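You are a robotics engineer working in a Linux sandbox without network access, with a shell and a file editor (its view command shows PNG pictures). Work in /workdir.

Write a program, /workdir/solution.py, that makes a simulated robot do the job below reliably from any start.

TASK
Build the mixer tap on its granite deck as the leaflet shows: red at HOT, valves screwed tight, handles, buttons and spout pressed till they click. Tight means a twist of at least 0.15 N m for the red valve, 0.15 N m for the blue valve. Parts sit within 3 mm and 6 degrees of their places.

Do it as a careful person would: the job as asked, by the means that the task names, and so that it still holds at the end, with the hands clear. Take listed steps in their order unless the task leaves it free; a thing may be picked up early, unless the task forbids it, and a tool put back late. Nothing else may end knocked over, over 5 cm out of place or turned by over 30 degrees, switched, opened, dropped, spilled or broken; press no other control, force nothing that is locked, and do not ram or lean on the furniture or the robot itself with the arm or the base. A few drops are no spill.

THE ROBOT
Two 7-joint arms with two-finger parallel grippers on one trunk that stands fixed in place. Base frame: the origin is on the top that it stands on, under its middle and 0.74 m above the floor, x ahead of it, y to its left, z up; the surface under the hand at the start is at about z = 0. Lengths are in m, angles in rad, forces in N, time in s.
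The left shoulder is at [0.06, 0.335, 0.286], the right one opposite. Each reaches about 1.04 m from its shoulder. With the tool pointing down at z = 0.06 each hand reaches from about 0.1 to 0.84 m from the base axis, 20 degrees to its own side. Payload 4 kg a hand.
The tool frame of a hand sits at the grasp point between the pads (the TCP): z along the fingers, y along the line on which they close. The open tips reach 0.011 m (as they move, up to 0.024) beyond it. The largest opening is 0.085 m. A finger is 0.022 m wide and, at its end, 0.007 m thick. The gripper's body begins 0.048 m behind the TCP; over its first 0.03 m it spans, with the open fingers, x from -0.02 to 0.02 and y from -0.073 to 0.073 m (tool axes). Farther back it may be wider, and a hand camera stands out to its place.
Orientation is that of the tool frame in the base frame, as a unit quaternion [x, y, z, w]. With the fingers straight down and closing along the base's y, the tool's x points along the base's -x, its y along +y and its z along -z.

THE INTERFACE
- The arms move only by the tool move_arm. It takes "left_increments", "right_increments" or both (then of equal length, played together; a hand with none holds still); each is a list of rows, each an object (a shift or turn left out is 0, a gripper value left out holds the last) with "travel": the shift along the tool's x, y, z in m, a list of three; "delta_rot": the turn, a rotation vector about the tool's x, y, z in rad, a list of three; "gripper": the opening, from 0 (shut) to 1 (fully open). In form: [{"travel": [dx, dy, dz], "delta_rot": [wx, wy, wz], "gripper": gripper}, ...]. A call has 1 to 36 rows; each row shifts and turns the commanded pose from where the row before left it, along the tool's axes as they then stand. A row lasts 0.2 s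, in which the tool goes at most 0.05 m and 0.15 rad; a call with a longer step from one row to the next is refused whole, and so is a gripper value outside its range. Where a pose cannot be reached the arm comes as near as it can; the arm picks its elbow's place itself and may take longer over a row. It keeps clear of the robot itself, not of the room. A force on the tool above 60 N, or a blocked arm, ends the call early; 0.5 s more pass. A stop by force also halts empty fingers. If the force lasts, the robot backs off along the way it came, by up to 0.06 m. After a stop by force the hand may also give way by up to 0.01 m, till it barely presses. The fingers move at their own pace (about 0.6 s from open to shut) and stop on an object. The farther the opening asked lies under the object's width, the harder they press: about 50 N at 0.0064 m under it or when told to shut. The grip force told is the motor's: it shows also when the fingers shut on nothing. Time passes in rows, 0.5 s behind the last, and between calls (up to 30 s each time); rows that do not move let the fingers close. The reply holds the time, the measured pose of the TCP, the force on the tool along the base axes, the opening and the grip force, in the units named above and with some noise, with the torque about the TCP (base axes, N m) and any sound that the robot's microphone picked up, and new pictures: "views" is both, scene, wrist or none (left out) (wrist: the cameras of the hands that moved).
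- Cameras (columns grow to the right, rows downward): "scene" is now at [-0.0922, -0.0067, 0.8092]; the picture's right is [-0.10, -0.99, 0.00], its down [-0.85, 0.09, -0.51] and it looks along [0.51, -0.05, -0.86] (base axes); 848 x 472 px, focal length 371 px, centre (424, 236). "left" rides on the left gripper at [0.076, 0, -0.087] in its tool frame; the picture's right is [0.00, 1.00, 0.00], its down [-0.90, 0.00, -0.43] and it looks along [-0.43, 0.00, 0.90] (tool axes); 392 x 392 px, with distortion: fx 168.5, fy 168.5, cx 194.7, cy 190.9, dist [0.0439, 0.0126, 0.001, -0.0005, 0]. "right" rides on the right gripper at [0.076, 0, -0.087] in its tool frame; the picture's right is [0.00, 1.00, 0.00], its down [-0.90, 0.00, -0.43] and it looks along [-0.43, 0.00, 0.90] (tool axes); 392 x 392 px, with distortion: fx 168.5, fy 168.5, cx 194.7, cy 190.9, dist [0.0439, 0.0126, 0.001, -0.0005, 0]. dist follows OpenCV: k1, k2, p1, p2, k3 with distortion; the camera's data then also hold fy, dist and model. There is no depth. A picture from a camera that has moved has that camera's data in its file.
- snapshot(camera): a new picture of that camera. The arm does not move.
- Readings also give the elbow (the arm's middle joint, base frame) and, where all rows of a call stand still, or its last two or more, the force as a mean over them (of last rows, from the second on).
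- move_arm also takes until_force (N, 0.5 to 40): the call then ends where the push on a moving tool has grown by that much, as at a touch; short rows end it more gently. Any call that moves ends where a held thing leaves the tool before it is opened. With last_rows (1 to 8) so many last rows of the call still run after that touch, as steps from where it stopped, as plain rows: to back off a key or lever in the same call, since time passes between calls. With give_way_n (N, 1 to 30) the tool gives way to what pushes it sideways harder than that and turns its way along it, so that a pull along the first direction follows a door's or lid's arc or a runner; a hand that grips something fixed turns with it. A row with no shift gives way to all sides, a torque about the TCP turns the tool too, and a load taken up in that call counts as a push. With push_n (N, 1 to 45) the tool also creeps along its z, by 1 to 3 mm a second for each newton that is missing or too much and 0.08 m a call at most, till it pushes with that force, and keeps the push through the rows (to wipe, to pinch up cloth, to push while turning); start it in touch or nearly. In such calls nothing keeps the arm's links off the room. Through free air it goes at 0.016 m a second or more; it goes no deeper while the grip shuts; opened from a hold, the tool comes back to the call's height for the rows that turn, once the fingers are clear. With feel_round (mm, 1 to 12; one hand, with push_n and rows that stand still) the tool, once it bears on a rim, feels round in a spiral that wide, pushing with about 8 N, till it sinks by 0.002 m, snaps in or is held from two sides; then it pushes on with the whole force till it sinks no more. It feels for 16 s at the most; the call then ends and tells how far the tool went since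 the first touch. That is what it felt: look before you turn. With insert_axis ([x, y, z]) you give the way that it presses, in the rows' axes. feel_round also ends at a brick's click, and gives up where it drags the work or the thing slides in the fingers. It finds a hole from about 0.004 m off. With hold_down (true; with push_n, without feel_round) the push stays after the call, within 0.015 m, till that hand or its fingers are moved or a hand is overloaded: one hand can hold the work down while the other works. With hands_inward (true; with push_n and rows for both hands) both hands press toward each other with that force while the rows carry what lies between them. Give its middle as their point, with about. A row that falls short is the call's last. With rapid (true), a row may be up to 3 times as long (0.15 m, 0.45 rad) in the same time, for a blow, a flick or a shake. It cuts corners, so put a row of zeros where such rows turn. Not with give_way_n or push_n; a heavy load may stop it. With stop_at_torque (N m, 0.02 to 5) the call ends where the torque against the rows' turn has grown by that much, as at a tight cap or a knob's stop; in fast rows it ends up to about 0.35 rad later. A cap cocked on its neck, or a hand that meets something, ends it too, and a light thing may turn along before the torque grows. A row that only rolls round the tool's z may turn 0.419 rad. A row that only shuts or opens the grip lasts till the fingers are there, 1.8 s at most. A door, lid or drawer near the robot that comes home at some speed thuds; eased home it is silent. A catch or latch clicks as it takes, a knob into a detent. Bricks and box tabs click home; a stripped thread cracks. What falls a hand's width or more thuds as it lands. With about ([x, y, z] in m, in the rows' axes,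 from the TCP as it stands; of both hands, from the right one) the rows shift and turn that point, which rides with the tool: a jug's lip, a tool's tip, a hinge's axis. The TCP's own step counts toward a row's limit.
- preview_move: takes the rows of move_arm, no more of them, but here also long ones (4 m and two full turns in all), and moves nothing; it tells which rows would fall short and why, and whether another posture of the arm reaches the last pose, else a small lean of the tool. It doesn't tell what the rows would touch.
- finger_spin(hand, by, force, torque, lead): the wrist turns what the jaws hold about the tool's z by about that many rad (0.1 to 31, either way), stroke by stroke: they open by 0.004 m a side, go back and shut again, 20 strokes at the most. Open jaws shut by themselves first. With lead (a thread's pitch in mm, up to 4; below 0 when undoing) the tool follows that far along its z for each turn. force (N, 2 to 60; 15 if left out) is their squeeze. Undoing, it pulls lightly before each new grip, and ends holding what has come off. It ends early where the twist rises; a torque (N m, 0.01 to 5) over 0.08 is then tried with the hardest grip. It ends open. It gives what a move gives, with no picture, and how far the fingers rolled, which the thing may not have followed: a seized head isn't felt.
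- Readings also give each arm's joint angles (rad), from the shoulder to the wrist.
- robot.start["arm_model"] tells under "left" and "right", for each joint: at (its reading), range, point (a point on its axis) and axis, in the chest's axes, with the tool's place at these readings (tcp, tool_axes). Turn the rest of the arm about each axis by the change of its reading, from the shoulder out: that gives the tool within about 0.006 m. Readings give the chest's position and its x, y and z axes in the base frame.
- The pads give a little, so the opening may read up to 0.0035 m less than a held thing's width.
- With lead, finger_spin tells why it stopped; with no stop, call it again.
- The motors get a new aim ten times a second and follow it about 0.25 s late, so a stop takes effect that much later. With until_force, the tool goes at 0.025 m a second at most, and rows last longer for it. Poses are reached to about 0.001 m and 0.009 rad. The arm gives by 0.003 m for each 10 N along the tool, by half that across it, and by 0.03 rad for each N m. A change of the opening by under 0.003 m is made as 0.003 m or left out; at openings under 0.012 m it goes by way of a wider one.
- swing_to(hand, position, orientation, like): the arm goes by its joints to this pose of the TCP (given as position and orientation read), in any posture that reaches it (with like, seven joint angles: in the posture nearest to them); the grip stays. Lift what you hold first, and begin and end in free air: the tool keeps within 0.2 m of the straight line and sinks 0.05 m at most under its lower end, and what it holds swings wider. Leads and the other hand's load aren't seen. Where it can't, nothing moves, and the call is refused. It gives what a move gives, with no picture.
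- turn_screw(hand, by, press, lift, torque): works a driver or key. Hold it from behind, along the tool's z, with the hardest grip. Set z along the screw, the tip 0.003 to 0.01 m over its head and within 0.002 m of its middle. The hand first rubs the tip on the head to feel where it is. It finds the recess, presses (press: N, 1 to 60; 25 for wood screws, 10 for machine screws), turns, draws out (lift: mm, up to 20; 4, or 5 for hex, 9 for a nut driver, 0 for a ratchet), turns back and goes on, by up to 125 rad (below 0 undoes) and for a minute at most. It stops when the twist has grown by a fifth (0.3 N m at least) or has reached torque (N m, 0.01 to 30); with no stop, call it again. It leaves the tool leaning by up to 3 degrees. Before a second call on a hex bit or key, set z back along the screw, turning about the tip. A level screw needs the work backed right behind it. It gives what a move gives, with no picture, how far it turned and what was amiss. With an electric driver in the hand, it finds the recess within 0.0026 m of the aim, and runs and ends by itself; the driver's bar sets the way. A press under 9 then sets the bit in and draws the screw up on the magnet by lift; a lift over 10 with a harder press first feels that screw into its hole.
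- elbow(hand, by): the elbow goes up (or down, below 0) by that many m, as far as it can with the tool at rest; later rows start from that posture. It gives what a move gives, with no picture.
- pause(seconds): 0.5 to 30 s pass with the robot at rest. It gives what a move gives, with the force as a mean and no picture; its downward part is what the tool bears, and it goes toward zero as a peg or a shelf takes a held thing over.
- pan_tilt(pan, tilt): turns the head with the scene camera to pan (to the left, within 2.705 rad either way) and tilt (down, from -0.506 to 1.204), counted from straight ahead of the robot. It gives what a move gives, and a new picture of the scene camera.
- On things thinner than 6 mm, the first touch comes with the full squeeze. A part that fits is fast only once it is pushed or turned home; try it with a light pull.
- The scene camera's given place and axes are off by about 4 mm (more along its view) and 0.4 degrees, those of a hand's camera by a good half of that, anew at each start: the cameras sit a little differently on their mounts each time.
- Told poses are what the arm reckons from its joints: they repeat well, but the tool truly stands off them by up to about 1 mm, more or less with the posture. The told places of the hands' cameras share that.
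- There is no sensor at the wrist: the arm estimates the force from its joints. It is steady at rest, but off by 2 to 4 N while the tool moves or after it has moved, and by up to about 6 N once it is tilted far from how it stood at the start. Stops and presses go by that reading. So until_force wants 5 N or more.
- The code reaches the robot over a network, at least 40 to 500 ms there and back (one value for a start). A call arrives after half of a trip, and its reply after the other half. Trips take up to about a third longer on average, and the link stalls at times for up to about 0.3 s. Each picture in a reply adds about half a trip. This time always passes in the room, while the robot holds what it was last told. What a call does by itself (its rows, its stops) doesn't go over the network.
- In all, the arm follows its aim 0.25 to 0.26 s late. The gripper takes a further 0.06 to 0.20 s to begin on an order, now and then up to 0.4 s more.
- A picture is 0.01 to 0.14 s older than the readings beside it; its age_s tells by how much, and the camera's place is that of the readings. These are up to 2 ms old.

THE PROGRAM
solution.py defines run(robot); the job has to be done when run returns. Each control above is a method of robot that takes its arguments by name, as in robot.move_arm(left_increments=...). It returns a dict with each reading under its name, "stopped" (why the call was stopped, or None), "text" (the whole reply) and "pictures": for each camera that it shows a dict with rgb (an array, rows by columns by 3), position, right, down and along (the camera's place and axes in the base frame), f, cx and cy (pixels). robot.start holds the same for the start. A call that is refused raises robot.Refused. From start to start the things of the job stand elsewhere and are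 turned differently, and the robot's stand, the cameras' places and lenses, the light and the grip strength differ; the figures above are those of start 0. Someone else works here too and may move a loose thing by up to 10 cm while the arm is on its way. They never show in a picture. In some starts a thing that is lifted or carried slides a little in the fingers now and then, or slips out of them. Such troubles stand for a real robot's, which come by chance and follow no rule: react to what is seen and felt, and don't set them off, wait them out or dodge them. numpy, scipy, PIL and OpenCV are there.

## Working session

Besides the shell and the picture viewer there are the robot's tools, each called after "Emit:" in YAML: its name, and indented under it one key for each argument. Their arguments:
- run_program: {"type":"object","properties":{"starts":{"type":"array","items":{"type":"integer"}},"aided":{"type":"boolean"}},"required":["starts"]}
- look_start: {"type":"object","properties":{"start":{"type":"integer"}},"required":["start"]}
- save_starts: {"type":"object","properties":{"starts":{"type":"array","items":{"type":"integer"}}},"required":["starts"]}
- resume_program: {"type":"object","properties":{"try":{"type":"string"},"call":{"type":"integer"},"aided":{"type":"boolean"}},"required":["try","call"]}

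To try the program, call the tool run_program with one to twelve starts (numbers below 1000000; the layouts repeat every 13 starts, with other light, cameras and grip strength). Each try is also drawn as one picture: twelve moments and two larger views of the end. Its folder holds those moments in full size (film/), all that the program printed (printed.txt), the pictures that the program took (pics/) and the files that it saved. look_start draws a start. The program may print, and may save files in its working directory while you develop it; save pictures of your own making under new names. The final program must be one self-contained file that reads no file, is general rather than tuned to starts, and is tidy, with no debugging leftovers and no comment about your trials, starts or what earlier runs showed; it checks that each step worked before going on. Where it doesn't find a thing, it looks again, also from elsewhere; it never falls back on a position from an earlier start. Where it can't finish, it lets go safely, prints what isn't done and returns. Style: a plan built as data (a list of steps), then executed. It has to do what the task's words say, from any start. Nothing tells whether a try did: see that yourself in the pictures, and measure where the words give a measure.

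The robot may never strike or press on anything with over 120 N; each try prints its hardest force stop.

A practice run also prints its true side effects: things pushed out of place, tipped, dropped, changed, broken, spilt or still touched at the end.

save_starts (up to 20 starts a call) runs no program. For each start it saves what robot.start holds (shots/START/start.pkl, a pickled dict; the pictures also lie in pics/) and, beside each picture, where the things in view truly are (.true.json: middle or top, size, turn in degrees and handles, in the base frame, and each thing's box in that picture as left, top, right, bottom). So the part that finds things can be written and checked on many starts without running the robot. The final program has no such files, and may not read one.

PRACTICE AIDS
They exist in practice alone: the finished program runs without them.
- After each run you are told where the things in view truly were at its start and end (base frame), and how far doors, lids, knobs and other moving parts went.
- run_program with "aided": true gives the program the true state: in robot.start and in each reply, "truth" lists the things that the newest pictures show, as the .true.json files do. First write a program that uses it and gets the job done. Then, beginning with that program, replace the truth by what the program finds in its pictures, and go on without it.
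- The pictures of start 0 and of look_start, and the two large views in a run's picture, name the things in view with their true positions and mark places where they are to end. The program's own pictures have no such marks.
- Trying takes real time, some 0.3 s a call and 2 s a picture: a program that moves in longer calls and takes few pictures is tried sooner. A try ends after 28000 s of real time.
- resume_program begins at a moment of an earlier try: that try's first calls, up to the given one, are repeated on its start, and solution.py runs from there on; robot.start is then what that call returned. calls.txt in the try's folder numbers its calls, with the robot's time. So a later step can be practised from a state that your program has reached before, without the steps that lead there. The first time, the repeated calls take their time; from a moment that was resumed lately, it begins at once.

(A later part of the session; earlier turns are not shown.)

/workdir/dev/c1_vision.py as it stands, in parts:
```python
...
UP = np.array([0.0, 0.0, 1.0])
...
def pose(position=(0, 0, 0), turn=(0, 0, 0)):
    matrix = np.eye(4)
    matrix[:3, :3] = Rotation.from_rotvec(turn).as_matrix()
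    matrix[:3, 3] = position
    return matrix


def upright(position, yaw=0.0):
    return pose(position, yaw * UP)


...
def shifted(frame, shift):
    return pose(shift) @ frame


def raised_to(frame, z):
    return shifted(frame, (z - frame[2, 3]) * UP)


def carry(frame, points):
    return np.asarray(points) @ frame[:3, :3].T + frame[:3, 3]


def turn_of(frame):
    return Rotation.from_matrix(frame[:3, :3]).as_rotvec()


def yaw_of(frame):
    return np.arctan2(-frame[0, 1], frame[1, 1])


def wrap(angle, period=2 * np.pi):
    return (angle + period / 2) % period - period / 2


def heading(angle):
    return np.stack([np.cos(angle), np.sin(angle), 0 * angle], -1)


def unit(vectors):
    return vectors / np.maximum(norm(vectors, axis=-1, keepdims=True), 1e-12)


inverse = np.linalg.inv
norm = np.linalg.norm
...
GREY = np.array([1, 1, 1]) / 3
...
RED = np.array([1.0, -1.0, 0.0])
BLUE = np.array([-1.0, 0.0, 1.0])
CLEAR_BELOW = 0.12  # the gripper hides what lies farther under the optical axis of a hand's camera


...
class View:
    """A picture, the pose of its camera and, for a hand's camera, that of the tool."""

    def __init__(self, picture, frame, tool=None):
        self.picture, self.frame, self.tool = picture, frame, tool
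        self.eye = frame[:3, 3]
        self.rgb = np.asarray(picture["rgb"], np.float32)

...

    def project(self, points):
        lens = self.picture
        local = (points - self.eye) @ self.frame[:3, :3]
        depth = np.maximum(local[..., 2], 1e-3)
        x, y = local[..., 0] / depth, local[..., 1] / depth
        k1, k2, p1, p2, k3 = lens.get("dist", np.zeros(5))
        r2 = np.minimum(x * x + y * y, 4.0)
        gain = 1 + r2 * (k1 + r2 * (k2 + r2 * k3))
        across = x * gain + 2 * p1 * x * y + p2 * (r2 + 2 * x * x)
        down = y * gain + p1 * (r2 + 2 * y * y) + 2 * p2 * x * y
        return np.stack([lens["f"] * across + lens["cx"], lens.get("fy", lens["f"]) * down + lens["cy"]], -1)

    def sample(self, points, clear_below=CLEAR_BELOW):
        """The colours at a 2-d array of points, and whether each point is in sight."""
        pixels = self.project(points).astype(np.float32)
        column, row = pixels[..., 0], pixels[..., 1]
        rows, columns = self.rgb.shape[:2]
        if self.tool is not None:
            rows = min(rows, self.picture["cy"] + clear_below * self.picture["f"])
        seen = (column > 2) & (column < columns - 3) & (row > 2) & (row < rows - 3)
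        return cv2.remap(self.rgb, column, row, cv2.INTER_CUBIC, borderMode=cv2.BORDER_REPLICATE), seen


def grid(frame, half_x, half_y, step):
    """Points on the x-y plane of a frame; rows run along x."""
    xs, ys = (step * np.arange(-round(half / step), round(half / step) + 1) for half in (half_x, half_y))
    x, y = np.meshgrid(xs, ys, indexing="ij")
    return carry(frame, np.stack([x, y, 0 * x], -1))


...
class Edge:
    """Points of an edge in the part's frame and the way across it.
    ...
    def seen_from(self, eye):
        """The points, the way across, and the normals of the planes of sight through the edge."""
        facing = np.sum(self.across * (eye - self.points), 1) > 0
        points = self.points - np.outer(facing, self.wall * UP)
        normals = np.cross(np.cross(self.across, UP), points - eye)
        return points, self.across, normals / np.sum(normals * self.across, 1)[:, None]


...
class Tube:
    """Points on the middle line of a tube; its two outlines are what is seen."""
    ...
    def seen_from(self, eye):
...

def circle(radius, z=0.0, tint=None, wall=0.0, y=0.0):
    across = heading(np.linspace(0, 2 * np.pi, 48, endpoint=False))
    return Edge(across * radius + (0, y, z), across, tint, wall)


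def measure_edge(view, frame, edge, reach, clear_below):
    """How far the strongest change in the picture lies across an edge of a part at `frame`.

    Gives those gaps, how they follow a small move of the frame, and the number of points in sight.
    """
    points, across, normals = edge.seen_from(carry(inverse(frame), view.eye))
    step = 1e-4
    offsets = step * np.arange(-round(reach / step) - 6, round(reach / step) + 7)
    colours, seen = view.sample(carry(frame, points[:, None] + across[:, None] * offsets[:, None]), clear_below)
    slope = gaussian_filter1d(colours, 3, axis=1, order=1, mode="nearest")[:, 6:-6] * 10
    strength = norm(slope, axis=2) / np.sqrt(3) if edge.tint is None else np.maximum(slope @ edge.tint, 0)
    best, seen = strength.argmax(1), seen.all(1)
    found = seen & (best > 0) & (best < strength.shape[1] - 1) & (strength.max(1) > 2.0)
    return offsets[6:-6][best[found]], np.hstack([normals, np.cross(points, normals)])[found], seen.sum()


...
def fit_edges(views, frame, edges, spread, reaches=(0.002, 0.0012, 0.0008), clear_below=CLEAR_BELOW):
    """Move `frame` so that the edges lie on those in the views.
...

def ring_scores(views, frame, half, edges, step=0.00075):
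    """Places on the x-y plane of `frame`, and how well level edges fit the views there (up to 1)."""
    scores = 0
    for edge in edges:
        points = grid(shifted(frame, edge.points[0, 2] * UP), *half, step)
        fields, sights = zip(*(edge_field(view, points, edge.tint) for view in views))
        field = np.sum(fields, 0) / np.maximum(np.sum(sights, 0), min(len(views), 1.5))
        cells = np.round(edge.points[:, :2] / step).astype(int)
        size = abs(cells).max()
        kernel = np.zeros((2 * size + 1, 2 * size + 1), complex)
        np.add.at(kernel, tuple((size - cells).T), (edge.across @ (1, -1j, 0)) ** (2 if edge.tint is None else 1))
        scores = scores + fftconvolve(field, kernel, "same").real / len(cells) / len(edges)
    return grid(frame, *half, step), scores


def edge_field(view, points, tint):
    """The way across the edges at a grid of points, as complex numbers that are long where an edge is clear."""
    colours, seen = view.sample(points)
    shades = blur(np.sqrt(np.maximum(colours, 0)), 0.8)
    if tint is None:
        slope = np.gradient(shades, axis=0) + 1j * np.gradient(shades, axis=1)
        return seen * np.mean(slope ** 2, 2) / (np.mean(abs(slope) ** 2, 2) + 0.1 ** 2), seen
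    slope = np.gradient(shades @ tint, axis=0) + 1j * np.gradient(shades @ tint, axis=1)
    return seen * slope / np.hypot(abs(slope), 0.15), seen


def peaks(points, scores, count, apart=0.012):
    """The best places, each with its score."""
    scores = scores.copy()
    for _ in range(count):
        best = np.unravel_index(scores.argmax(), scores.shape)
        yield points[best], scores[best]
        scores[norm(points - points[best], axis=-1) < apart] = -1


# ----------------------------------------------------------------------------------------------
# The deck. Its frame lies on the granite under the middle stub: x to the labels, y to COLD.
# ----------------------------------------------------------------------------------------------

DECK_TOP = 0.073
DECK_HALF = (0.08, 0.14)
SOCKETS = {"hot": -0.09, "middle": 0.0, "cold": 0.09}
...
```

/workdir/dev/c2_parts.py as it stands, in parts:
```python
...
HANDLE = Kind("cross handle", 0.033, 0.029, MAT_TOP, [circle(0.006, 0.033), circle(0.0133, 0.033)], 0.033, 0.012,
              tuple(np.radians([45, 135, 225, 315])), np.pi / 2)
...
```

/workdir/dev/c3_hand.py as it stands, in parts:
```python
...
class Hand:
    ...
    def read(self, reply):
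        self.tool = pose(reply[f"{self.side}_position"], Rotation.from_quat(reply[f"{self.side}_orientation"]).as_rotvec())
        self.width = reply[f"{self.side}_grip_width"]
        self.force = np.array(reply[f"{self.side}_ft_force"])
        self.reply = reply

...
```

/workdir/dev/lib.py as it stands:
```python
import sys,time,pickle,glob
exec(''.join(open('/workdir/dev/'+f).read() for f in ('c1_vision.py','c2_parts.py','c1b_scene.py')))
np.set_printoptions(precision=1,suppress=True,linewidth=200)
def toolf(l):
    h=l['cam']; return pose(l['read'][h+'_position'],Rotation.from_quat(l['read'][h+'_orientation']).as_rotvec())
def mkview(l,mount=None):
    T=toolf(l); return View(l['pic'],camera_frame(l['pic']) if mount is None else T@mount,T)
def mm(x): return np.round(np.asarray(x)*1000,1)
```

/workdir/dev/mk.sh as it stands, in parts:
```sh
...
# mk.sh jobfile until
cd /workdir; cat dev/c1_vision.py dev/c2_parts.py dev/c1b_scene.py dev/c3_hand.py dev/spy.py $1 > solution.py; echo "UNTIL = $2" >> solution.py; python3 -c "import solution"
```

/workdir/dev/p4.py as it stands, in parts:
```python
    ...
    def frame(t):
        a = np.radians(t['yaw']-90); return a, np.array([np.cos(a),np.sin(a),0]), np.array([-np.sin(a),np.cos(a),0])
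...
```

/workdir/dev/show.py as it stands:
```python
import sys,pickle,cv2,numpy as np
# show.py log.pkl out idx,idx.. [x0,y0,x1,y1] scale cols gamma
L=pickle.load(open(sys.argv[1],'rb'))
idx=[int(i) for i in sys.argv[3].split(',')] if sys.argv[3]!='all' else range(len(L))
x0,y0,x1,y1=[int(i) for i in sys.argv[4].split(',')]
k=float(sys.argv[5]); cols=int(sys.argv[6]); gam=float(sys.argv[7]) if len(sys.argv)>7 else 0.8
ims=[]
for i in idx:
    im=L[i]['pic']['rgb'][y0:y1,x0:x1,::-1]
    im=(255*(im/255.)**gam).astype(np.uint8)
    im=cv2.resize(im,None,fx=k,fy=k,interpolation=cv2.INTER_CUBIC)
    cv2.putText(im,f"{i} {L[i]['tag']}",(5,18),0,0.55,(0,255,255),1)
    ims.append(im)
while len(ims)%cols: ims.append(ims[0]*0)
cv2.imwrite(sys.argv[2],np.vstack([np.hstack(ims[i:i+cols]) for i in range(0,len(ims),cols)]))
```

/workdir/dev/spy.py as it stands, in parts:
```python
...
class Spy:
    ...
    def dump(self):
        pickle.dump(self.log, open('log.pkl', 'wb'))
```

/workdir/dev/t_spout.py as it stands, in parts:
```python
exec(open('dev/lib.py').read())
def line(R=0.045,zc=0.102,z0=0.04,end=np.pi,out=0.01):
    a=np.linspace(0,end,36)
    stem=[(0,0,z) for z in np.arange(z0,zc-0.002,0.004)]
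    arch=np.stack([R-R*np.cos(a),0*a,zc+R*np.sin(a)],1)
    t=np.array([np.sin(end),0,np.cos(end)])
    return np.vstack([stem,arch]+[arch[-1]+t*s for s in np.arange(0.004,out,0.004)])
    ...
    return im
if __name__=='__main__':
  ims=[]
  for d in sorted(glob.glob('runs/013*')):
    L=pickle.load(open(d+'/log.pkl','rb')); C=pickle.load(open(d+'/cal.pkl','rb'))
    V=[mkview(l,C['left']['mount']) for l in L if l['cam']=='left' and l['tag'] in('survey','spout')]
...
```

View /tmp/a.png

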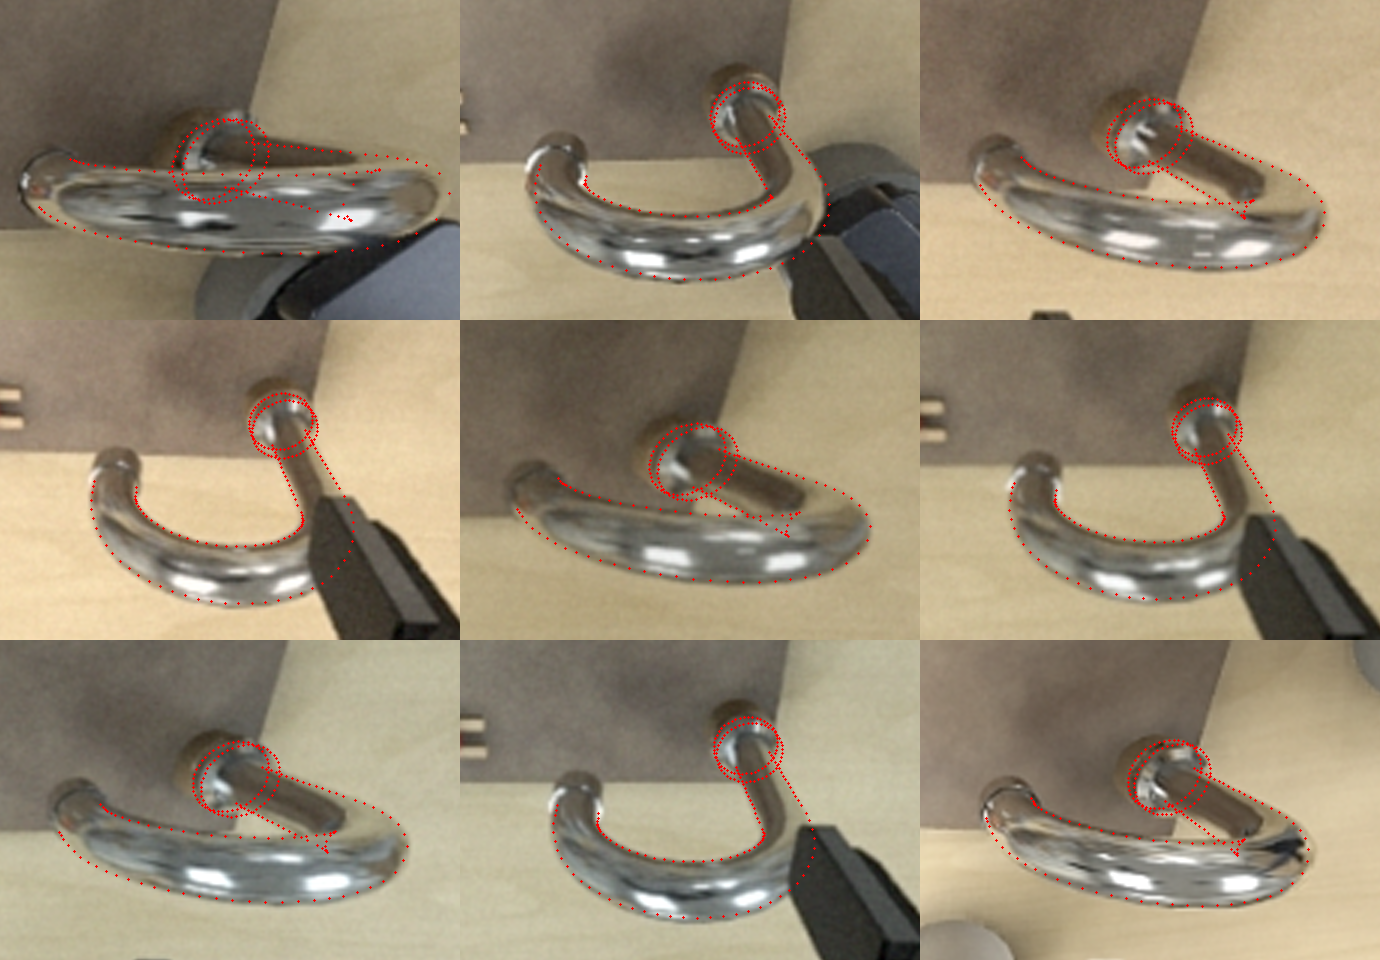

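```bash
cd /workdir; python3 - <<'E'
import pickle
L=pickle.load(open('runs/012_start0/log.pkl','rb'))
print([(i,l['tag'][-7:]) for i,l in enumerate(L)])
print([k for k in L[-1]['read'].keys()])
E
grep -n "heard" runs/012_start0/trace.txt | head -5; grep -rn "preview" dev/*.py | head; grep -i -h -m3 "would" runs/00*/printed.txt | cut -c1-400 | head -5
```

```text
[(0, 'd valve'), (1, 'd valve'), (2, 'd valve'), (3, 'd valve'), (4, 'd valve'), (5, 'e valve'), (6, 'e valve'), (7, 'e valve'), (8, 'e valve'), (9, 'e valve'), (10, 'rosette'), (11, 'rosette'), (12, 'rosette'), (13, 'rosette'), (14, 'rosette'), (15, 'rosette'), (16, 'rosette'), (17, 'rosette'), (18, 'rosette'), (19, 'rosette'), (20, 'cal'), (21, 'cal'), (22, 'cal'), (23, 'cal'), (24, 'cal'), (25, 'cal'), (26, 'cal'), (27, 'cal'), (28, 'cal'), (29, 'cal'), (30, ' shroud'), (31, ' shroud'), (32, ' shroud'), (33, ' shroud'), (34, ' shroud'), (35, ' shroud'), (36, ' shroud'), (37, ' shroud'), (38, ' shroud'), (39, ' shroud'), (40, ' sleeve'), (41, ' sleeve'), (42, ' sleeve'), (43, ' sleeve'), (44, ' sleeve'), (45, ' sleeve'), (46, ' sleeve'), (47, ' sleeve'), (48, ' sleeve'), (49, ' sleeve'), (50, ' handle'), (51, ' handle'), (52, ' handle'), (53, ' handle'), (54, ' handle'), (55, ' handle'), (56, ' handle'), (57, ' handle'), (58, ' handle'), (59, ' handle'), (60, ' button'), (61, ' button'), (62, ' button'), (63, ' button'), (64, ' button'), (65, ' button'), (66, ' button'), (67, ' button'), (68, ' button'), (69, ' button'), (70, ' collar'), (71, ' collar'), (72, ' collar'), (73, ' collar'), (74, ' collar'), (75, 'ut bush'), (76, 'ut bush'), (77, 'ut bush'), (78, 'ut bush'), (79, 'ut bush')]
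['stopped', 't', 'left_position', 'left_orientation', 'left_ft_force', 'left_wrist_torque', 'left_grip_width', 'left_finger_force', 'left_joint angles', 'left_elbow', 'right_position', 'right_orientation', 'right_ft_force', 'right_wrist_torque', 'right_grip_width', 'right_finger_force', 'right_joint angles', 'right_elbow', "right joints allow a turn about the tool's z of", 'chest position', 'chest axes', 'head pan, tilt', 'truth', 'left_mean force', 'right_mean force', 'stopped in row 3 (right hand)', 'fingers rolled', 'strokes', 'right hand out of reach, approached as far as the arm can', 'the right upper arm leant on something, up to 158 N', 'hardest press of base, trunk or arm so far', 'stops so far', 'stopped in row 13 (right hand)', 'the right upper arm leant on something, up to 5 N', 'stopped in row 12 (right hand)', 'stopped in row 14 (right hand)', "left joints allow a turn about the tool's z of", 'stopped in row 7 (left hand)', 'stopped in row 11 (left hand)', 'heard', 'left hand out of reach, approached as far as the arm can', 'stopped in row 4 (left hand)']
240:      >> heard: thud | hardest press of base, trunk or arm so far: 96 N | stops so far: 1
242:      >> heard: thud, thud, thud, thud | hardest press of base, trunk or arm so far: 96 N | stops so far: 1
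246:      >> heard: thud | hardest press of base, trunk or arm so far: 96 N | stops so far: 1
383:      >> heard: snap | hardest press of base, trunk or arm so far: 96 N | stops so far: 1
456:      >> heard: snap | hardest press of base, trunk or arm so far: 96 N | stops so far: 1 | stopped in row 4 (left hand): the force on the tool changed by as much as was asked; the commanded pose now lies on the row's line, as far along as the tool got
dev/spy.py:23:            if name == 'preview_move':
```

```bash
cd /workdir; grep -n "handle\|^A \|^B \|^AB\|held\|in hand\|foot" runs/012_start0/trace.txt | sed -n '/handle hot/,+9p' | cut -c1-160; python3 dev/show.py runs/012_start0/log.pkl /tmp/a.png 51,52,53,54,59,69,74,79 66,40,326,300 1.5 4
```

```text
314:===== cross handle hot
317:A [-0.  -0.7 -0. ] r[ 0.  0. -0.] 0.73
320:B [-0.3 -0.  -0.1] r[ 0.  0. -0.] 0.26
321:AB [ 0.1 -0.6 -1. ] r[ 0.  0. -0.] 0.47
328:held [ 0.5 -0.1  0.2] r[ 4.2 -1.5  3.8] [ 0.5 -0.2 36.5] r[-1206.6  2897.4     5.2]
331:in hand [ 0.2  0.1 -0. ] 0.64 free [ 0.4  0.  -0.2] [-0. -0.  0.]
335:in hand [ 0.1  0.  -0. ] 0.64 free [ 0.3  0.  -0.2] [-0. -0.  0.]
343:foot [  0.2 -90.7  51.4] r[   0.4    8.6 1568.8]
346:foot [  0.4 -92.1  50.7] r[ -11.2   14.2 1568.8]
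352:===== cross handle cold
```

View /tmp/a.png

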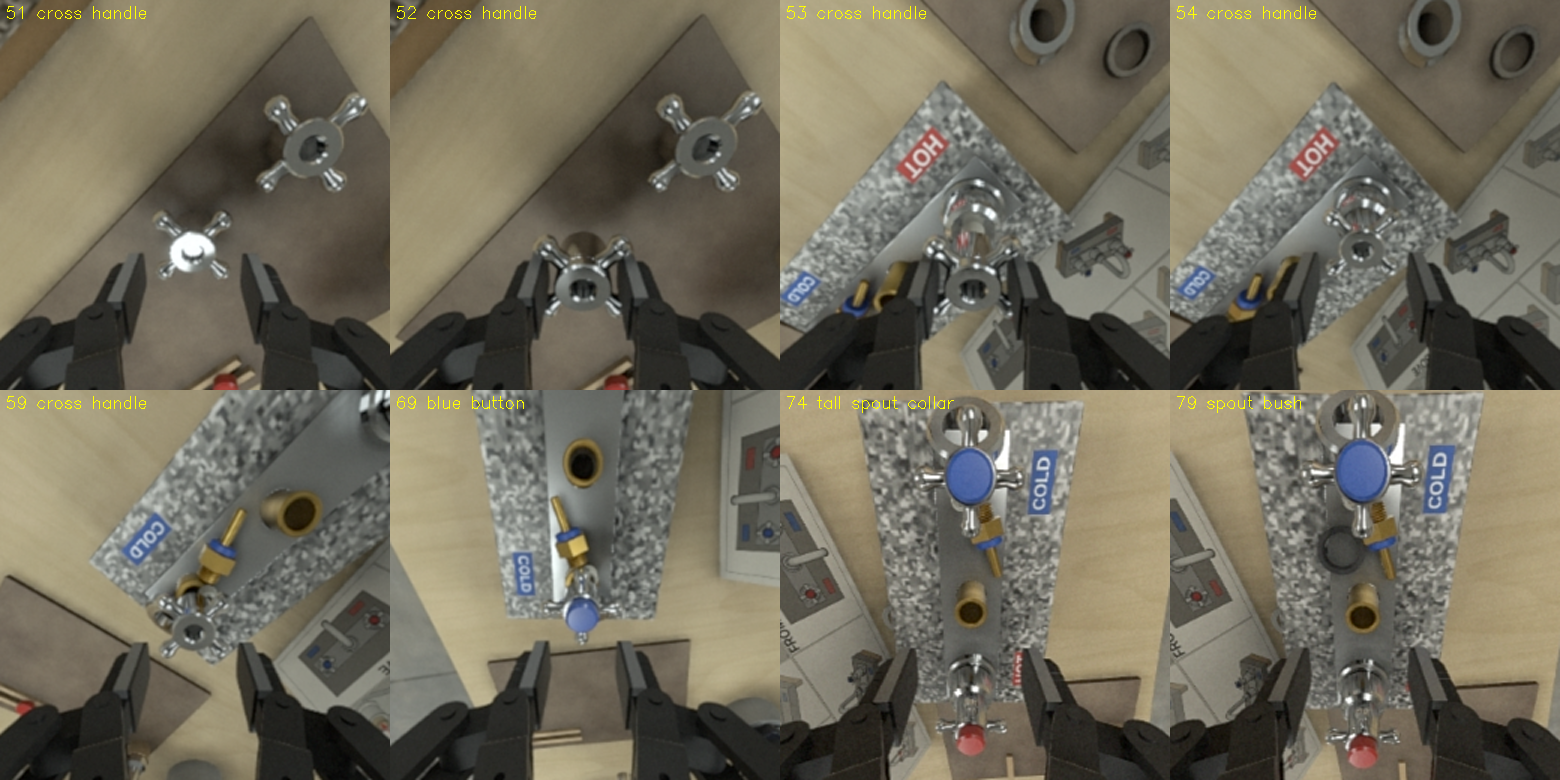

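```bash
cd /workdir; python3 - <<'E'
s=open('dev/c1_vision.py').read()
old=s[s.index('def ring_scores'):s.index('def edge_field')]
new='''def level_field(views, frame, half, edge):
    """The edges that the views agree on at the height of `edge`, on a grid about `frame`."""
    points = grid(shifted(frame, edge.points[0, 2] * UP), *half, FIELD_STEP)
    fields, sights = zip(*(edge_field(view, points, edge.tint) for view in views))
    return np.sum(fields, 0) / np.maximum(np.sum(sights, 0), min(len(views), 1.5))


def stencil(edge, yaw=0.0):
    """The cells of a field that a turned edge covers, and the factors that make the field real there."""
    turn = upright((0, 0, 0), yaw)
    cells = np.round(carry(turn, edge.points)[:, :2] / FIELD_STEP).astype(int)
    return cells, (carry(turn, edge.across) @ (1, -1j, 0)) ** (2 if edge.tint is None else 1) / len(cells)


def ring_scores(views, frame, half, edges):
    """Places on the x-y plane of `frame`, and how well level edges fit the views there (up to 1)."""
    scores = []
    for edge in edges:
        cells, factors = stencil(edge)
        size = abs(cells).max()
        kernel = np.zeros((2 * size + 1, 2 * size + 1), complex)
        np.add.at(kernel, tuple((size - cells).T), factors)
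        scores.append(fftconvolve(level_field(views, frame, half, edge), kernel, "same").real)
    return grid(frame, *half, FIELD_STEP), np.mean(scores, 0)


def best_turn(views, frame, edge, period):
    """The frame turned about its z so that a level edge fits the views best, and how well it does."""
    size = norm(edge.points[:, :2], axis=1).max() + 2 * FIELD_STEP
    field = level_field(views, frame, (size, size), edge)
    yaws = np.arange(0, period, FIELD_STEP / size)
    stencils = (stencil(edge, yaw) for yaw in yaws)
    scores = [(field[tuple((cells + len(field) // 2).T)] @ factors).real for cells, factors in stencils]
    return frame @ upright((0, 0, 0), yaws[np.argmax(scores)]), max(scores)


'''
s=s.replace(old,new)
s=s.replace('''CLEAR_BELOW = 0.12 ''','''FIELD_STEP = 0.00075
CLEAR_BELOW = 0.12 ''')
s=s.replace('''def circle(radius, z=0.0, tint=None, wall=0.0, y=0.0):
    across = heading(np.linspace(0, 2 * np.pi, 48, endpoint=False))
    return Edge(across * radius + (0, y, z), across, tint, wall)
''','''def circle(radius, z=0.0, tint=None, wall=0.0, y=0.0):
    across = heading(np.linspace(0, 2 * np.pi, 48, endpoint=False))
    return Edge(across * radius + (0, y, z), across, tint, wall)


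def repeated(points, across, count):
    """An edge made of `count` copies of a piece, turned evenly about z."""
    turns = [upright((0, 0, 0), 2 * np.pi * i / count) for i in range(count)]
    return Edge(*(np.vstack([carry(turn, piece) for turn in turns]) for piece in (points, across)))
''')
open('dev/c1_vision.py','w').write(s)
E
cat > dev/t_arm.py <<'E'
exec(open('dev/lib.py').read())
def arms(c,r,z,neck=0.003):
    a=heading(np.linspace(-2.2,2.2,13)); x=np.linspace(0.0155,0.019,3)
    pts=np.vstack([a*r+(c,0,z)]+[np.stack([x,0*x+s*neck,0*x+z],1) for s in(1,-1)])
    return repeated(pts,np.vstack([a]+[[(0,s,0)]*3 for s in (1,-1)]),4)
D=[]
for d in sorted(glob.glob('runs/013*')):
    L=pickle.load(open(d+'/log.pkl','rb')); C=pickle.load(open(d+'/cal.pkl','rb')); T=L[0]['read']['truth']
    V=[mkview(l,C['left']['mount']) for l in L if l['cam']=='left' and l['tag']=='survey']
    for t in T:
        if 'handle' in t['name']:
            pts,sc=ring_scores(V,upright([*t['centre'][:2],0.009]),(0.025,0.025),HANDLE.edges)
            D.append((V,upright(next(peaks(pts,sc,1))[0],np.radians(t['yaw']))))
for z in (0.02,0.023,0.026,0.029):
  for c,r in ((0.024,0.005),(0.0245,0.0045),(0.025,0.004),(0.0255,0.005)):
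    R=[best_turn(V,f,arms(c,r,z),np.pi/2) for V,f in D]
    print(z,c,r,round(np.mean([s for _,s in R]),2),round(min(s for _,s in R),2),round(np.max([abs(np.degrees(wrap(yaw_of(g)-yaw_of(f),np.pi/2))) for (g,_),(_,f) in zip(R,D)]),1),end=' | ')
  print()
E
python3 dev/t_arm.py
```

```text
0.02 0.024 0.005 0.26 0.16 11.1 | 0.02 0.0245 0.0045 0.25 0.14 13.9 | 0.02 0.025 0.004 0.25 0.13 13.9 | 0.02 0.0255 0.005 0.25 0.16 12.1 | 
0.023 0.024 0.005 0.37 0.26 2.8 | 0.023 0.0245 0.0045 0.36 0.24 4.2 | 0.023 0.025 0.004 0.35 0.25 4.2 | 0.023 0.0255 0.005 0.36 0.2 5.4 | 
0.026 0.024 0.005 0.5 0.39 2.8 | 0.026 0.0245 0.0045 0.46 0.34 4.2 | 0.026 0.025 0.004 0.42 0.33 4.2 | 0.026 0.0255 0.005 0.5 0.39 2.7 | 
0.029 0.024 0.005 0.58 0.51 1.4 | 0.029 0.0245 0.0045 0.53 0.44 1.4 | 0.029 0.025 0.004 0.47 0.39 2.8 | 0.029 0.0255 0.005 0.5 0.41 1.4 | 
```

```bash
cd /workdir; sed -i 's/for z in (0.02,0.023,0.026,0.029):/for z in (0.027,0.028,0.029,0.031):/; s/((0.024,0.005),(0.0245,0.0045),(0.025,0.004),(0.0255,0.005))/((0.024,0.005),(0.0245,0.005),(0.024,0.0055),(0.0235,0.0055))/' dev/t_arm.py; python3 dev/t_arm.py
```

```text
0.027 0.024 0.005 0.54 0.46 2.8 | 0.027 0.0245 0.005 0.54 0.44 1.4 | 0.027 0.024 0.0055 0.58 0.49 1.3 | 0.027 0.0235 0.0055 0.56 0.48 1.4 | 
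0.028 0.024 0.005 0.57 0.51 1.4 | 0.028 0.0245 0.005 0.56 0.5 1.4 | 0.028 0.024 0.0055 0.61 0.54 1.3 | 0.028 0.0235 0.0055 0.59 0.52 0.0 | 
0.029 0.024 0.005 0.58 0.51 1.4 | 0.029 0.0245 0.005 0.56 0.48 1.4 | 0.029 0.024 0.0055 0.6 0.53 1.3 | 0.029 0.0235 0.0055 0.6 0.53 1.4 | 
0.031 0.024 0.005 0.52 0.46 1.4 | 0.031 0.0245 0.005 0.48 0.4 2.8 | 0.031 0.024 0.0055 0.5 0.41 0.0 | 0.031 0.0235 0.0055 0.5 0.43 1.4 | 
```

```bash
cd /workdir; python3 - <<'E'
s=open('dev/c1_vision.py').read()
old=s[s.index('def level_field'):s.index('def edge_field')]
new='''def ring_scores(views, frame, half, edges, step=0.00075):
    """Places on the x-y plane of `frame`, and how well level edges fit the views there (up to 1)."""
    scores = 0
    for edge in edges:
        points = grid(shifted(frame, edge.points[0, 2] * UP), *half, step)
        fields, sights = zip(*(edge_field(view, points, edge.tint) for view in views))
        field = np.sum(fields, 0) / np.maximum(np.sum(sights, 0), min(len(views), 1.5))
        cells = np.round(edge.points[:, :2] / step).astype(int)
        size = abs(cells).max()
        kernel = np.zeros((2 * size + 1, 2 * size + 1), complex)
        np.add.at(kernel, tuple((size - cells).T), (edge.across @ (1, -1j, 0)) ** (2 if edge.tint is None else 1))
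        scores = scores + fftconvolve(field, kernel, "same").real / len(cells) / len(edges)
    return grid(frame, *half, step), scores


def edge_score(views, frame, edge, slack):
    """How clearly the views show an edge within `slack` of where a part at `frame` has it (up to 1)."""
    scores = []
    for view in views:
        eye = carry(inverse(frame), view.eye)
        points, across, _ = edge.seen_from(eye)
        along = unit(np.cross(across, eye - points))
        around = points[:, None] + slack * np.stack([across, along, -across, -along], 1)
        colours, seen = view.sample(carry(frame, around))
        shades = np.sqrt(np.maximum(colours, 0))
        over, beside = np.mean((shades[:, :2] - shades[:, 2:]) ** 2, 2).T
        scores.append(((over - beside) / (over + beside + 0.3))[seen.all(1)])
    return np.concatenate(scores).sum() / max(sum(map(len, scores)), len(points))


def best_turn(views, frame, edge, period):
    """The frame turned about its z so that the edge fits the views best, and how well it does."""
    slack = 0.0012 if isinstance(edge, Edge) else 0.003
    yaws = np.arange(0, period, slack / norm(edge.points[:, :2], axis=1).max())
    frames = [frame @ upright((0, 0, 0), yaw) for yaw in yaws]
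    scores = [edge_score(views, turned, edge, slack) for turned in frames]
    return frames[np.argmax(scores)], max(scores)


'''
s=s.replace(old,new).replace('FIELD_STEP = 0.00075\n','')
open('dev/c1_vision.py','w').write(s)
E
cat > dev/t_nut.py <<'E'
exec(open('dev/t_spout.py').read().split("if __name__")[0])
D=[]
for d in sorted(glob.glob('runs/013*')):
    L=pickle.load(open(d+'/log.pkl','rb')); C=pickle.load(open(d+'/cal.pkl','rb'))
    V=[mkview(l,C['left']['mount']) for l in L if l['cam']=='left' and l['tag'] in('survey','spout')]
    mat=C['mats'][0]; f=raised_to(mat@pose((-0.125,0.06,0)),0.013)
    best=max((fit_edges(V,f@pose((dx,dy,0)),[Tube(line(),0.0105)],(0.01,0.01,0.003,0.02,0.05,0.1),(0.006,0.004,0.002,0.001),0.25) for dx in (-0.008,0,0.008) for dy in (-0.008,0,0.008)),key=lambda f:f.support)
    D.append((V,best.frame,mat)); print(mm(best.frame[:3,3]),mm(turn_of(inverse(mat)@best.frame)),round(best.support,2))
pickle.dump([(f,m) for _,f,m in D],open('/tmp/sp.pkl','wb'))
for r in (0.010,0.0105,0.011): print(r,[round(np.mean([fit_edges(V,f,[Tube(line(R),r)],(0.003,0.003,0.003,0.02,0.05,0.05),clear_below=0.25).support for V,f,_ in D]),2) for R in (0.044,0.045,0.046)])
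print('nut')
for z in np.arange(0.014,0.04,0.003):
    print(round(z,3),[round(np.mean([edge_score(V,f,circle(r,z),0.001) for V,f,_ in D]),2) for r in np.arange(0.013,0.0215,0.001)])
E
python3 dev/t_nut.py | sed 's/np.float[0-9]*//g'
```

```text
[110.5  -9.9  15.1] [ 6.3 57.4 21.5] 0.54
[376.3 408.1  14.8] [  9.9  54.  -23.7] 0.55
[324.7 343.6  13.8] [-5.1 50.4 -2.7] 0.54
[323.6 444.5  14.8] [ 1.8 56.6 -0.5] 0.56
[ 61.8 147.8  14.3] [  9.8  48.  -34.7] 0.54
0.01 [(0.52), (0.54), (0.5)]
0.0105 [(0.54), (0.58), (0.53)]
0.011 [(0.47), (0.47), (0.47)]
nut
0.014 [(0.03), (0.04), (0.06), (0.04), (0.04), (0.07), (0.15), (0.13), (0.05)]
0.017 [(0.0), (0.04), (0.06), (0.08), (0.1), (0.08), (0.13), (0.17), (0.09)]
0.02 [(-0.02), (0.01), (0.06), (0.1), (0.12), (0.16), (0.14), (0.12), (0.11)]
0.023 [(-0.06), (-0.06), (0.04), (0.13), (0.15), (0.14), (0.15), (0.11), (0.05)]
0.026 [(-0.04), (-0.08), (-0.08), (0.02), (0.18), (0.23), (0.11), (0.03), (0.03)]
0.029 [(0.09), (-0.01), (-0.12), (-0.13), (0.06), (0.19), (0.14), (0.06), (0.01)]
0.032 [(0.17), (0.13), (-0.05), (-0.14), (-0.08), (0.01), (0.06), (0.06), (0.03)]
0.035 [(0.06), (0.1), (0.07), (-0.01), (-0.09), (-0.1), (-0.06), (-0.01), (0.01)]
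0.038 [(0.05), (0.02), (0.01), (-0.0), (-0.04), (-0.08), (-0.1), (-0.08), (-0.05)]
```

```bash
cd /workdir; cat > dev/c2_parts.py <<'E'


# ----------------------------------------------------------------------------------------------
# The parts. A part's frame lies in the middle of its foot, with z up.
# ----------------------------------------------------------------------------------------------

MAT_TOP = 0.009
ARCH_RADIUS = 0.045
TUBE_RADIUS = 0.0105


@dataclass(eq=False)
class Kind:
    name: str
    bulk: list  # upright columns that contain it: x, y, top, radius
    stored: float  # height of its foot over the bench as it is laid out
    rings: list  # edges that look the same however it is turned
    width: float  # between the fingers
    tips: float  # height of the fingertips over its foot
    marks: Edge = None  # the edge that tells how it is turned
    symmetry: int = 0  # in how many turns it looks the same; 0 for a round part
    grip_yaws: tuple = tuple(np.radians(np.arange(0, 360, 30)))  # the hand's headings on it
    tint: np.ndarray = None

    @property
    def edges(self):
        return self.rings + ([self.marks] if self.marks else [])

    @property
    def height(self):
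        return max(column[2] for column in self.bulk)


@dataclass(eq=False)
class Part:
    kind: Kind
    frame: np.ndarray
    score: float = 0.0

    @property
    def columns(self):
        bulk = np.array(self.kind.bulk)
        return np.column_stack([carry(self.frame, bulk[:, :3]), bulk[:, 3]])


def ring(name, height, radius, top_radii, width, tips):
    return Kind(name, [(0, 0, height, radius)], MAT_TOP, [circle(size, height) for size in top_radii], width, tips)


def valve(name, tint):
    return Kind(name, [(0, 0, 0.028, 0.0142), (0, 0, 0.056, 0.004)], 0.012, [circle(0.0107, 0.028, -tint)],
                0.0265, 0.015, tint=tint)


def button(name, tint):
    rim = circle(0.0105, 0.014, -tint - GREY)
    return Kind(name, [(0, 0, 0.016, 0.011)], 0.0108, [rim], 0.022, 0.0085, tint=tint)


def plate():
    hole = circle(0.015, 0.01, y=SOCKETS["cold"])
    return Kind("cover plate", [(0, y, 0.01, 0.03) for y in np.linspace(-0.1, 0.1, 9)], 0.017, [circle(0.0131, 0.01)],
                0.056, 0.001, repeated(hole.points, hole.across, 2), 2, (np.pi / 2, -np.pi / 2))


def handle():
    across = heading(np.linspace(-2.2, 2.2, 13))
    knobs = repeated(across * 0.0055 + (0.0238, 0, 0.028), across, 4)
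    return Kind("cross handle", [(0, 0, 0.0335, 0.029)], MAT_TOP, [circle(0.006, 0.033), circle(0.0133, 0.033)],
                0.0365, 0.012, knobs, 4, tuple(np.radians([45, 135, 225, 315])))


def spout():
    """Its x runs from the stem to the outlet."""
    bend = np.linspace(0, np.pi, 36)
    arch = np.stack([ARCH_RADIUS * (1 - np.cos(bend)), 0 * bend, 0.102 + ARCH_RADIUS * np.sin(bend)], 1)
    line = np.vstack([np.outer(np.arange(0.04, 0.101, 0.004), UP), arch])
    bulk = [(x, 0, z + TUBE_RADIUS, TUBE_RADIUS) for x, _, z in arch[::4]] + [(0, 0, 0.032, 0.02)]
    return Kind("spout", bulk, 0.014, [], 2 * TUBE_RADIUS, 0.083, Tube(line, TUBE_RADIUS), 1, (0, np.pi))


PLATE, HANDLE, SPOUT = plate(), handle(), spout()
RED_VALVE, BLUE_VALVE = valve("red valve", RED), valve("blue valve", BLUE)
RED_BUTTON, BLUE_BUTTON = button("red button", RED), button("blue button", BLUE)
ROSETTE = ring("rosette", 0.01, 0.026, (0.0153, 0.0235), 0.052, 0.0015)
SHROUD = ring("shroud", 0.03, 0.0205, (0.0045, 0.0145), 0.041, 0.002)
SLEEVE = ring("sleeve", 0.016, 0.0075, (0.004, 0.0075), 0.015, 0.003)
COLLAR = ring("collar", 0.03, 0.021, (0.0132, 0.0197), 0.041, 0.012)
BUSH = ring("bush", 0.01, 0.0185, (0.0134, 0.018), 0.0368, 0.0015)


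def hue(views, frame, kind):
    """How much redder than blue (or the other way round, as its kind asks) the top of a coloured part is."""
    points = carry(frame, kind.rings[0].points * (0.7, 0.7, 1))[None]
    colours = np.vstack([colour[seen] for colour, seen in (view.sample(points, 1.0) for view in views)])
    warm = np.sum(colours[:, 0] - colours[:, 2]) / max(np.sum(colours) / 3, 1)
    return warm * np.sign(kind.tint[0])


def ring_guesses(views, area, half, kind):
    for point, score in peaks(*ring_scores(views, area, half, kind.rings), 6):
        frame = upright(point, yaw_of(area))
        if kind.marks:
            frame, marked = best_turn(views, frame, kind.marks, 2 * np.pi / kind.symmetry)
            score = (score + 2 * marked) / 2.5
        if kind.tint is None or hue(views, frame, kind) > 0:
            yield Part(kind, frame, score)


def spout_guesses(views, area, half):
    """The crest of the arch shows as two parallel lines; the whole outline then tells which way it stands."""
    line = np.array([(x, TUBE_RADIUS, 0.143) for x in np.linspace(-0.025, 0.025, 26)])
    crest = repeated(line, np.tile((0, 1, 0), (len(line), 1)), 2)
    crests = []
    for yaw in np.arange(0, np.pi, 0.13):
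        turned = area @ upright((0, 0, 0), yaw)
        points, scores = ring_scores(views, turned, (max(half),) * 2, [crest], 0.002)
        crests += [(score, upright(point, yaw_of(turned))) for point, score in peaks(points, scores, 3, 0.03)]
    frames = [frame @ upright((0, 0, 0), flip) @ pose((slide - ARCH_RADIUS, 0, 0))
              for _, frame in sorted(crests, key=lambda item: -item[0])[:24]
              for flip in (0, np.pi) for slide in np.linspace(-0.021, 0.021, 8)]
    frames.sort(key=lambda frame: -edge_score(views, frame, SPOUT.marks, 0.003))
    for frame in frames[:8]:
        fit = fit_edges(views, frame, SPOUT.edges, (0.01, 0.01, 0.002, 0.02, 0.05, 0.1), (0.006, 0.004, 0.002, 0.001))
        yield Part(SPOUT, fit.frame, edge_score(views, fit.frame, SPOUT.marks, 0.0015) + fit.support)


def find_parts(views, area, half, wanted, known, levels=(None,)):
    """Those of the wanted kinds (a list, with repeats) that stand in an area, clear of the known parts."""
    guesses = []
    for kind in dict.fromkeys(wanted):
        for level in levels:
            plane = raised_to(area, kind.stored if level is None else level)
            guesses += spout_guesses(views, plane, half) if kind is SPOUT else ring_guesses(views, plane, half, kind)
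    wanted, found = list(wanted), []
    for guess in sorted(guesses, key=lambda part: -part.score):
        if guess.score > 0.55 and guess.kind in wanted and not any(overlap(guess, part) for part in known + found):
            wanted.remove(guess.kind)
            found.append(guess)
    return found


def overlap(first, second):
    a, b = (part.columns[-1:] if part.kind is SPOUT else part.columns for part in (first, second))
    return (norm(a[:, None, :2] - b[:, :2], axis=2) < 0.8 * (a[:, None, 3] + b[:, 3])).any()
E
cat > dev/t_find.py <<'E'
exec(open('dev/lib.py').read())
KINDS=[PLATE,RED_VALVE,BLUE_VALVE,ROSETTE,COLLAR,BUSH,SHROUD,SLEEVE,HANDLE,RED_BUTTON,BLUE_BUTTON,SPOUT]
SP=pickle.load(open('/tmp/sp.pkl','rb'))
for d,(sp,_) in zip(sorted(glob.glob('runs/013*')),SP):
    L=pickle.load(open(d+'/log.pkl','rb')); C=pickle.load(open(d+'/cal.pkl','rb')); T=L[0]['read']['truth']
    T=[t for t in T if 'swan' not in t['name']]+[dict(name='spout',centre=sp[:3,3],yaw=np.degrees(yaw_of(sp))+90)]
    out={k.name:[] for k in KINDS}
    t=time.time()
    for h,mat in zip(('left','right'),C['mats']):
        V=[mkview(l,C[h]['mount']) for l in L if l['cam']==h and l['tag']=='survey']
        for k in KINDS:
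            pl=raised_to(mat,k.stored)
            for g in (spout_guesses(V,pl,(0.19,0.14)) if k is SPOUT else ring_guesses(V,pl,(0.19,0.14),k)):
                p=g.frame[:3,3]
                near=min(T,key=lambda t:norm(np.array(t['centre'][:2])-p[:2])); dist=norm(np.array(near['centre'][:2])-p[:2])
                ok=near['name'].endswith(k.name) and dist<(0.006 if k is SPOUT else 0.003)
                out[k.name].append((g.score,ok,near['name'].split()[-1][:5]+str(int(dist*1000)),hue(V,g.frame,k) if k.tint is not None else 0))
    print(d[-7:],round(time.time()-t,1))
    print('   ','; '.join(f"{k.split()[-1]} {(max if k=='spout' else min)([s for s,ok,_,_ in v if ok] or [9]):.2f}/{max([(s,n) for s,ok,n,_ in v if not ok]+[(0,'')])[0]:.2f} {max([(s,n) for s,ok,n,_ in v if not ok]+[(0,'')])[1]}"+(f" h{[round(float(x[3]),2) for x in v if x[1]]}" if ' ' in k and 'plate' not in k and 'handle' not in k else '') for k,v in out.items()))
E
python3 dev/t_find.py
```

```text
_start1 7.7
    plate 0.88/0.59 bush9; valve 0.92/0.56 butto3 h[1.08]; valve 0.88/0.65 butto7 h[0.83]; rosette 0.80/0.52 bush3; collar 0.78/0.47 shrou1; bush 0.69/0.53 roset3; shroud 0.81/0.40 handl1; sleeve 0.98/0.38 valve25; handle 0.66/0.21 shrou1; button 0.84/0.55 valve2 h[0.6]; button 0.96/0.65 valve4 h[0.43]; spout 9.00/1.02 roset44
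start10 7.4
    plate 1.02/0.55 plate88; valve 0.94/0.54 butto4 h[1.05]; valve 0.85/0.62 butto8 h[0.88]; rosette 0.85/0.59 bush4; collar 0.83/0.49 shrou0; bush 0.73/0.55 roset3; shroud 0.75/0.49 handl1; sleeve 0.97/0.41 butto0; handle 0.58/0.20 valve3; button 0.89/0.65 valve0 h[0.53]; button 0.97/0.64 valve3 h[0.32]; spout 9.00/0.86 shrou42
_start2 7.6
    plate 1.02/0.67 plate88; valve 0.94/0.42 butto5 h[1.24]; valve 0.87/0.60 butto8 h[0.84]; rosette 0.78/0.59 bush3; collar 0.82/0.48 shrou2; bush 0.74/0.58 roset3; shroud 0.74/0.51 handl0; sleeve 0.96/0.44 butto1; handle 0.70/0.22 shrou1; button 0.91/0.61 valve2 h[0.42]; button 0.97/0.63 valve3 h[0.26]; spout 0.72/0.68 spout6
_start5 7.8
    plate 0.99/0.53 bush86; valve 0.94/0.53 butto5 h[1.12]; valve 0.85/0.70 butto8 h[1.02]; rosette 0.82/0.54 bush2; collar 0.89/0.54 shrou0; bush 0.76/0.56 roset3; shroud 0.75/0.43 handl1; sleeve 0.96/0.43 butto0; handle 0.60/0.24 shrou0; button 0.90/0.54 valve2 h[0.39]; button 0.98/0.66 valve3 h[0.44]; spout 9.00/1.00 handl54
_start6 7.9
    plate 1.00/0.53 bush9; valve 0.94/0.43 butto3 h[1.07]; valve 0.86/0.59 butto7 h[0.81]; rosette 0.83/0.56 bush4; collar 0.81/0.46 shrou1; bush 0.74/0.53 roset2; shroud 0.84/0.43 handl2; sleeve 0.97/0.38 butto1; handle 0.70/0.22 shrou1; button 0.82/0.55 valve3 h[0.4]; button 0.91/0.53 valve4 h[0.23]; spout 9.00/0.66 handl52
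```

```bash
cd /workdir; python3 - <<'E'
s=open('dev/c1_vision.py').read()
s=s.replace('''CLEAR_BELOW = 0.12  # the gripper hides what lies farther under the optical axis of a hand's camera
''','''CLEAR_BELOW = 0.12  # the gripper shows farther than this under the optical axis of a hand's camera
''')
s=s.replace('''    def __init__(self, picture, frame, tool=None):
        self.picture, self.frame, self.tool = picture, frame, tool
''','''    def __init__(self, picture, frame, tool=None, clear_below=CLEAR_BELOW):
        self.picture, self.frame, self.tool, self.clear_below = picture, frame, tool, clear_below
''')
s=s.replace('''    def project(self, points):''','''    def whole(self):
        """The view with what lies between and beside the fingers."""
        return View(self.picture, self.frame, self.tool, 0.7)

    def project(self, points):''')
s=s.replace('def sample(self, points, clear_below=CLEAR_BELOW):','def sample(self, points):').replace('self.picture["cy"] + clear_below','self.picture["cy"] + self.clear_below')
s=s.replace('def measure_edge(view, frame, edge, reach, clear_below):','def measure_edge(view, frame, edge, reach):').replace('offsets[:, None]), clear_below)','offsets[:, None]))').replace(', clear_below=CLEAR_BELOW):\n    """Move','):\n    """Move').replace('edge, reach, clear_below)','edge, reach)')
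open('dev/c1_vision.py','w').write(s)
s=open('dev/c2_parts.py').read()
s=s.replace('view.sample(points, 1.0)','view.whole().sample(points)')
s=s.replace('''    crests = []
''','''    views, crests = [view.whole() for view in views], []
''')
open('dev/c2_parts.py','w').write(s)
E
grep -n clear_below dev/c1_vision.py | cut -c1-140
cat > dev/t_sp2.py <<'E'
exec(open('dev/lib.py').read())
SP=pickle.load(open('/tmp/sp.pkl','rb'))
for d,(sp,mat) in zip(sorted(glob.glob('runs/013*')),SP):
    L=pickle.load(open(d+'/log.pkl','rb')); C=pickle.load(open(d+'/cal.pkl','rb'))
    for idx in ((11,12,13),(12,13,15),(11,13,15)):
        V=[mkview(L[i],C['left']['mount']) for i in idx]; W=[v.whole() for v in V]
        G=sorted(spout_guesses(V,raised_to(mat,0.014),(0.19,0.14)),key=lambda g:-g.score)
        print(d[-7:],'true',round(edge_score(W,sp,SPOUT.marks,0.003),2),round(edge_score(W,sp,SPOUT.marks,0.0015),2),round(fit_edges(W,sp,SPOUT.edges,(0.002,)*3+(0.02,)*3).support,2),[(round(float(g.score),2),int(1000*norm(carry(g.frame,(0.045,0,0.14))-carry(sp,(0.045,0,0.14)))),int(np.degrees(yaw_of(inverse(sp)@g.frame)))) for g in G[:5]])
    V=[mkview(l,C['right']['mount']) for l in L if l['cam']=='right' and l['tag']=='survey']
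    print('   right',round(max(g.score for g in spout_guesses(V,raised_to(C['mats'][1],0.014),(0.19,0.14))),2))
E
python3 dev/t_sp2.py
```

```text
90:    def __init__(self, picture, frame, tool=None, clear_below=CLEAR_BELOW):
91:        self.picture, self.frame, self.tool, self.clear_below = picture, frame, tool, clear_below
123:            rows = min(rows, self.picture["cy"] + self.clear_below * self.picture["f"])
_start1 true 0.48 0.51 0.56 [(1.06, 0, 0), (1.05, 0, 0), (1.04, 0, 0), (0.93, 109, -42), (0.73, 97, -42)]
_start1 true 0.42 0.5 0.58 [(1.04, 0, 0), (1.03, 0, 0), (0.71, 89, -51), (0.65, 93, -42), (0.65, 108, -43)]
_start1 true 0.47 0.55 0.66 [(1.17, 0, 0), (1.15, 0, 0), (1.15, 0, 0), (1.03, 1, 179), (0.8, 88, -51)]
   right 1.04
start10 true 0.66 0.72 0.65 [(1.02, 1, 179), (0.76, 7, -11), (0.73, 13, -13), (0.72, 14, -13), (0.7, 183, 179)]
start10 true 0.55 0.64 0.61 [(1.23, 0, 0), (1.21, 0, 0), (1.21, 0, 0), (1.2, 0, 0), (1.07, 0, 179)]
start10 true 0.59 0.68 0.67 [(1.33, 0, 0), (1.03, 0, -179), (0.85, 3, -4), (0.73, 183, -179), (0.64, 183, 179)]
   right 0.93
_start2 true 0.64 0.65 0.63 [(1.21, 0, 0), (1.21, 0, 0), (1.2, 0, 0), (1.2, 0, 0), (1.2, 0, 0)]
_start2 true 0.56 0.59 0.52 [(1.14, 0, 0), (1.14, 0, 0), (1.13, 0, 0), (1.13, 0, 0), (1.12, 0, 0)]
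_start2 true 0.61 0.65 0.58 [(1.22, 1, 0), (1.22, 1, 0), (1.21, 1, 0), (1.21, 1, 0), (1.21, 1, 0)]
   right 0.88
_start5 true 0.65 0.69 0.72 [(1.39, 1, 0), (1.39, 1, 0), (1.08, 2, -177), (0.92, 2, 177), (0.75, 11, -10)]
_start5 true 0.54 0.6 0.56 [(1.16, 0, 0), (1.16, 0, 0), (1.16, 0, 0), (1.16, 0, 0), (1.16, 0, 0)]
_start5 true 0.62 0.66 0.64 [(1.28, 0, 0), (1.28, 0, 0), (1.25, 0, 0), (1.06, 2, 179), (1.0, 182, 0)]
   right 0.87
_start6 true 0.59 0.67 0.63 [(0.68, 189, 2), (0.67, 130, -106), (0.56, 113, -90), (0.55, 154, -178), (0.53, 160, -179)]
_start6 true 0.53 0.58 0.58 [(1.08, 0, 0), (1.08, 1, 0), (0.61, 154, -179), (0.6, 155, -178), (0.6, 155, -178)]
_start6 true 0.57 0.64 0.58 [(0.82, 131, -106), (0.79, 130, -106), (0.72, 139, -106), (0.72, 139, -106), (0.66, 160, -92)]
   right 0.94
```

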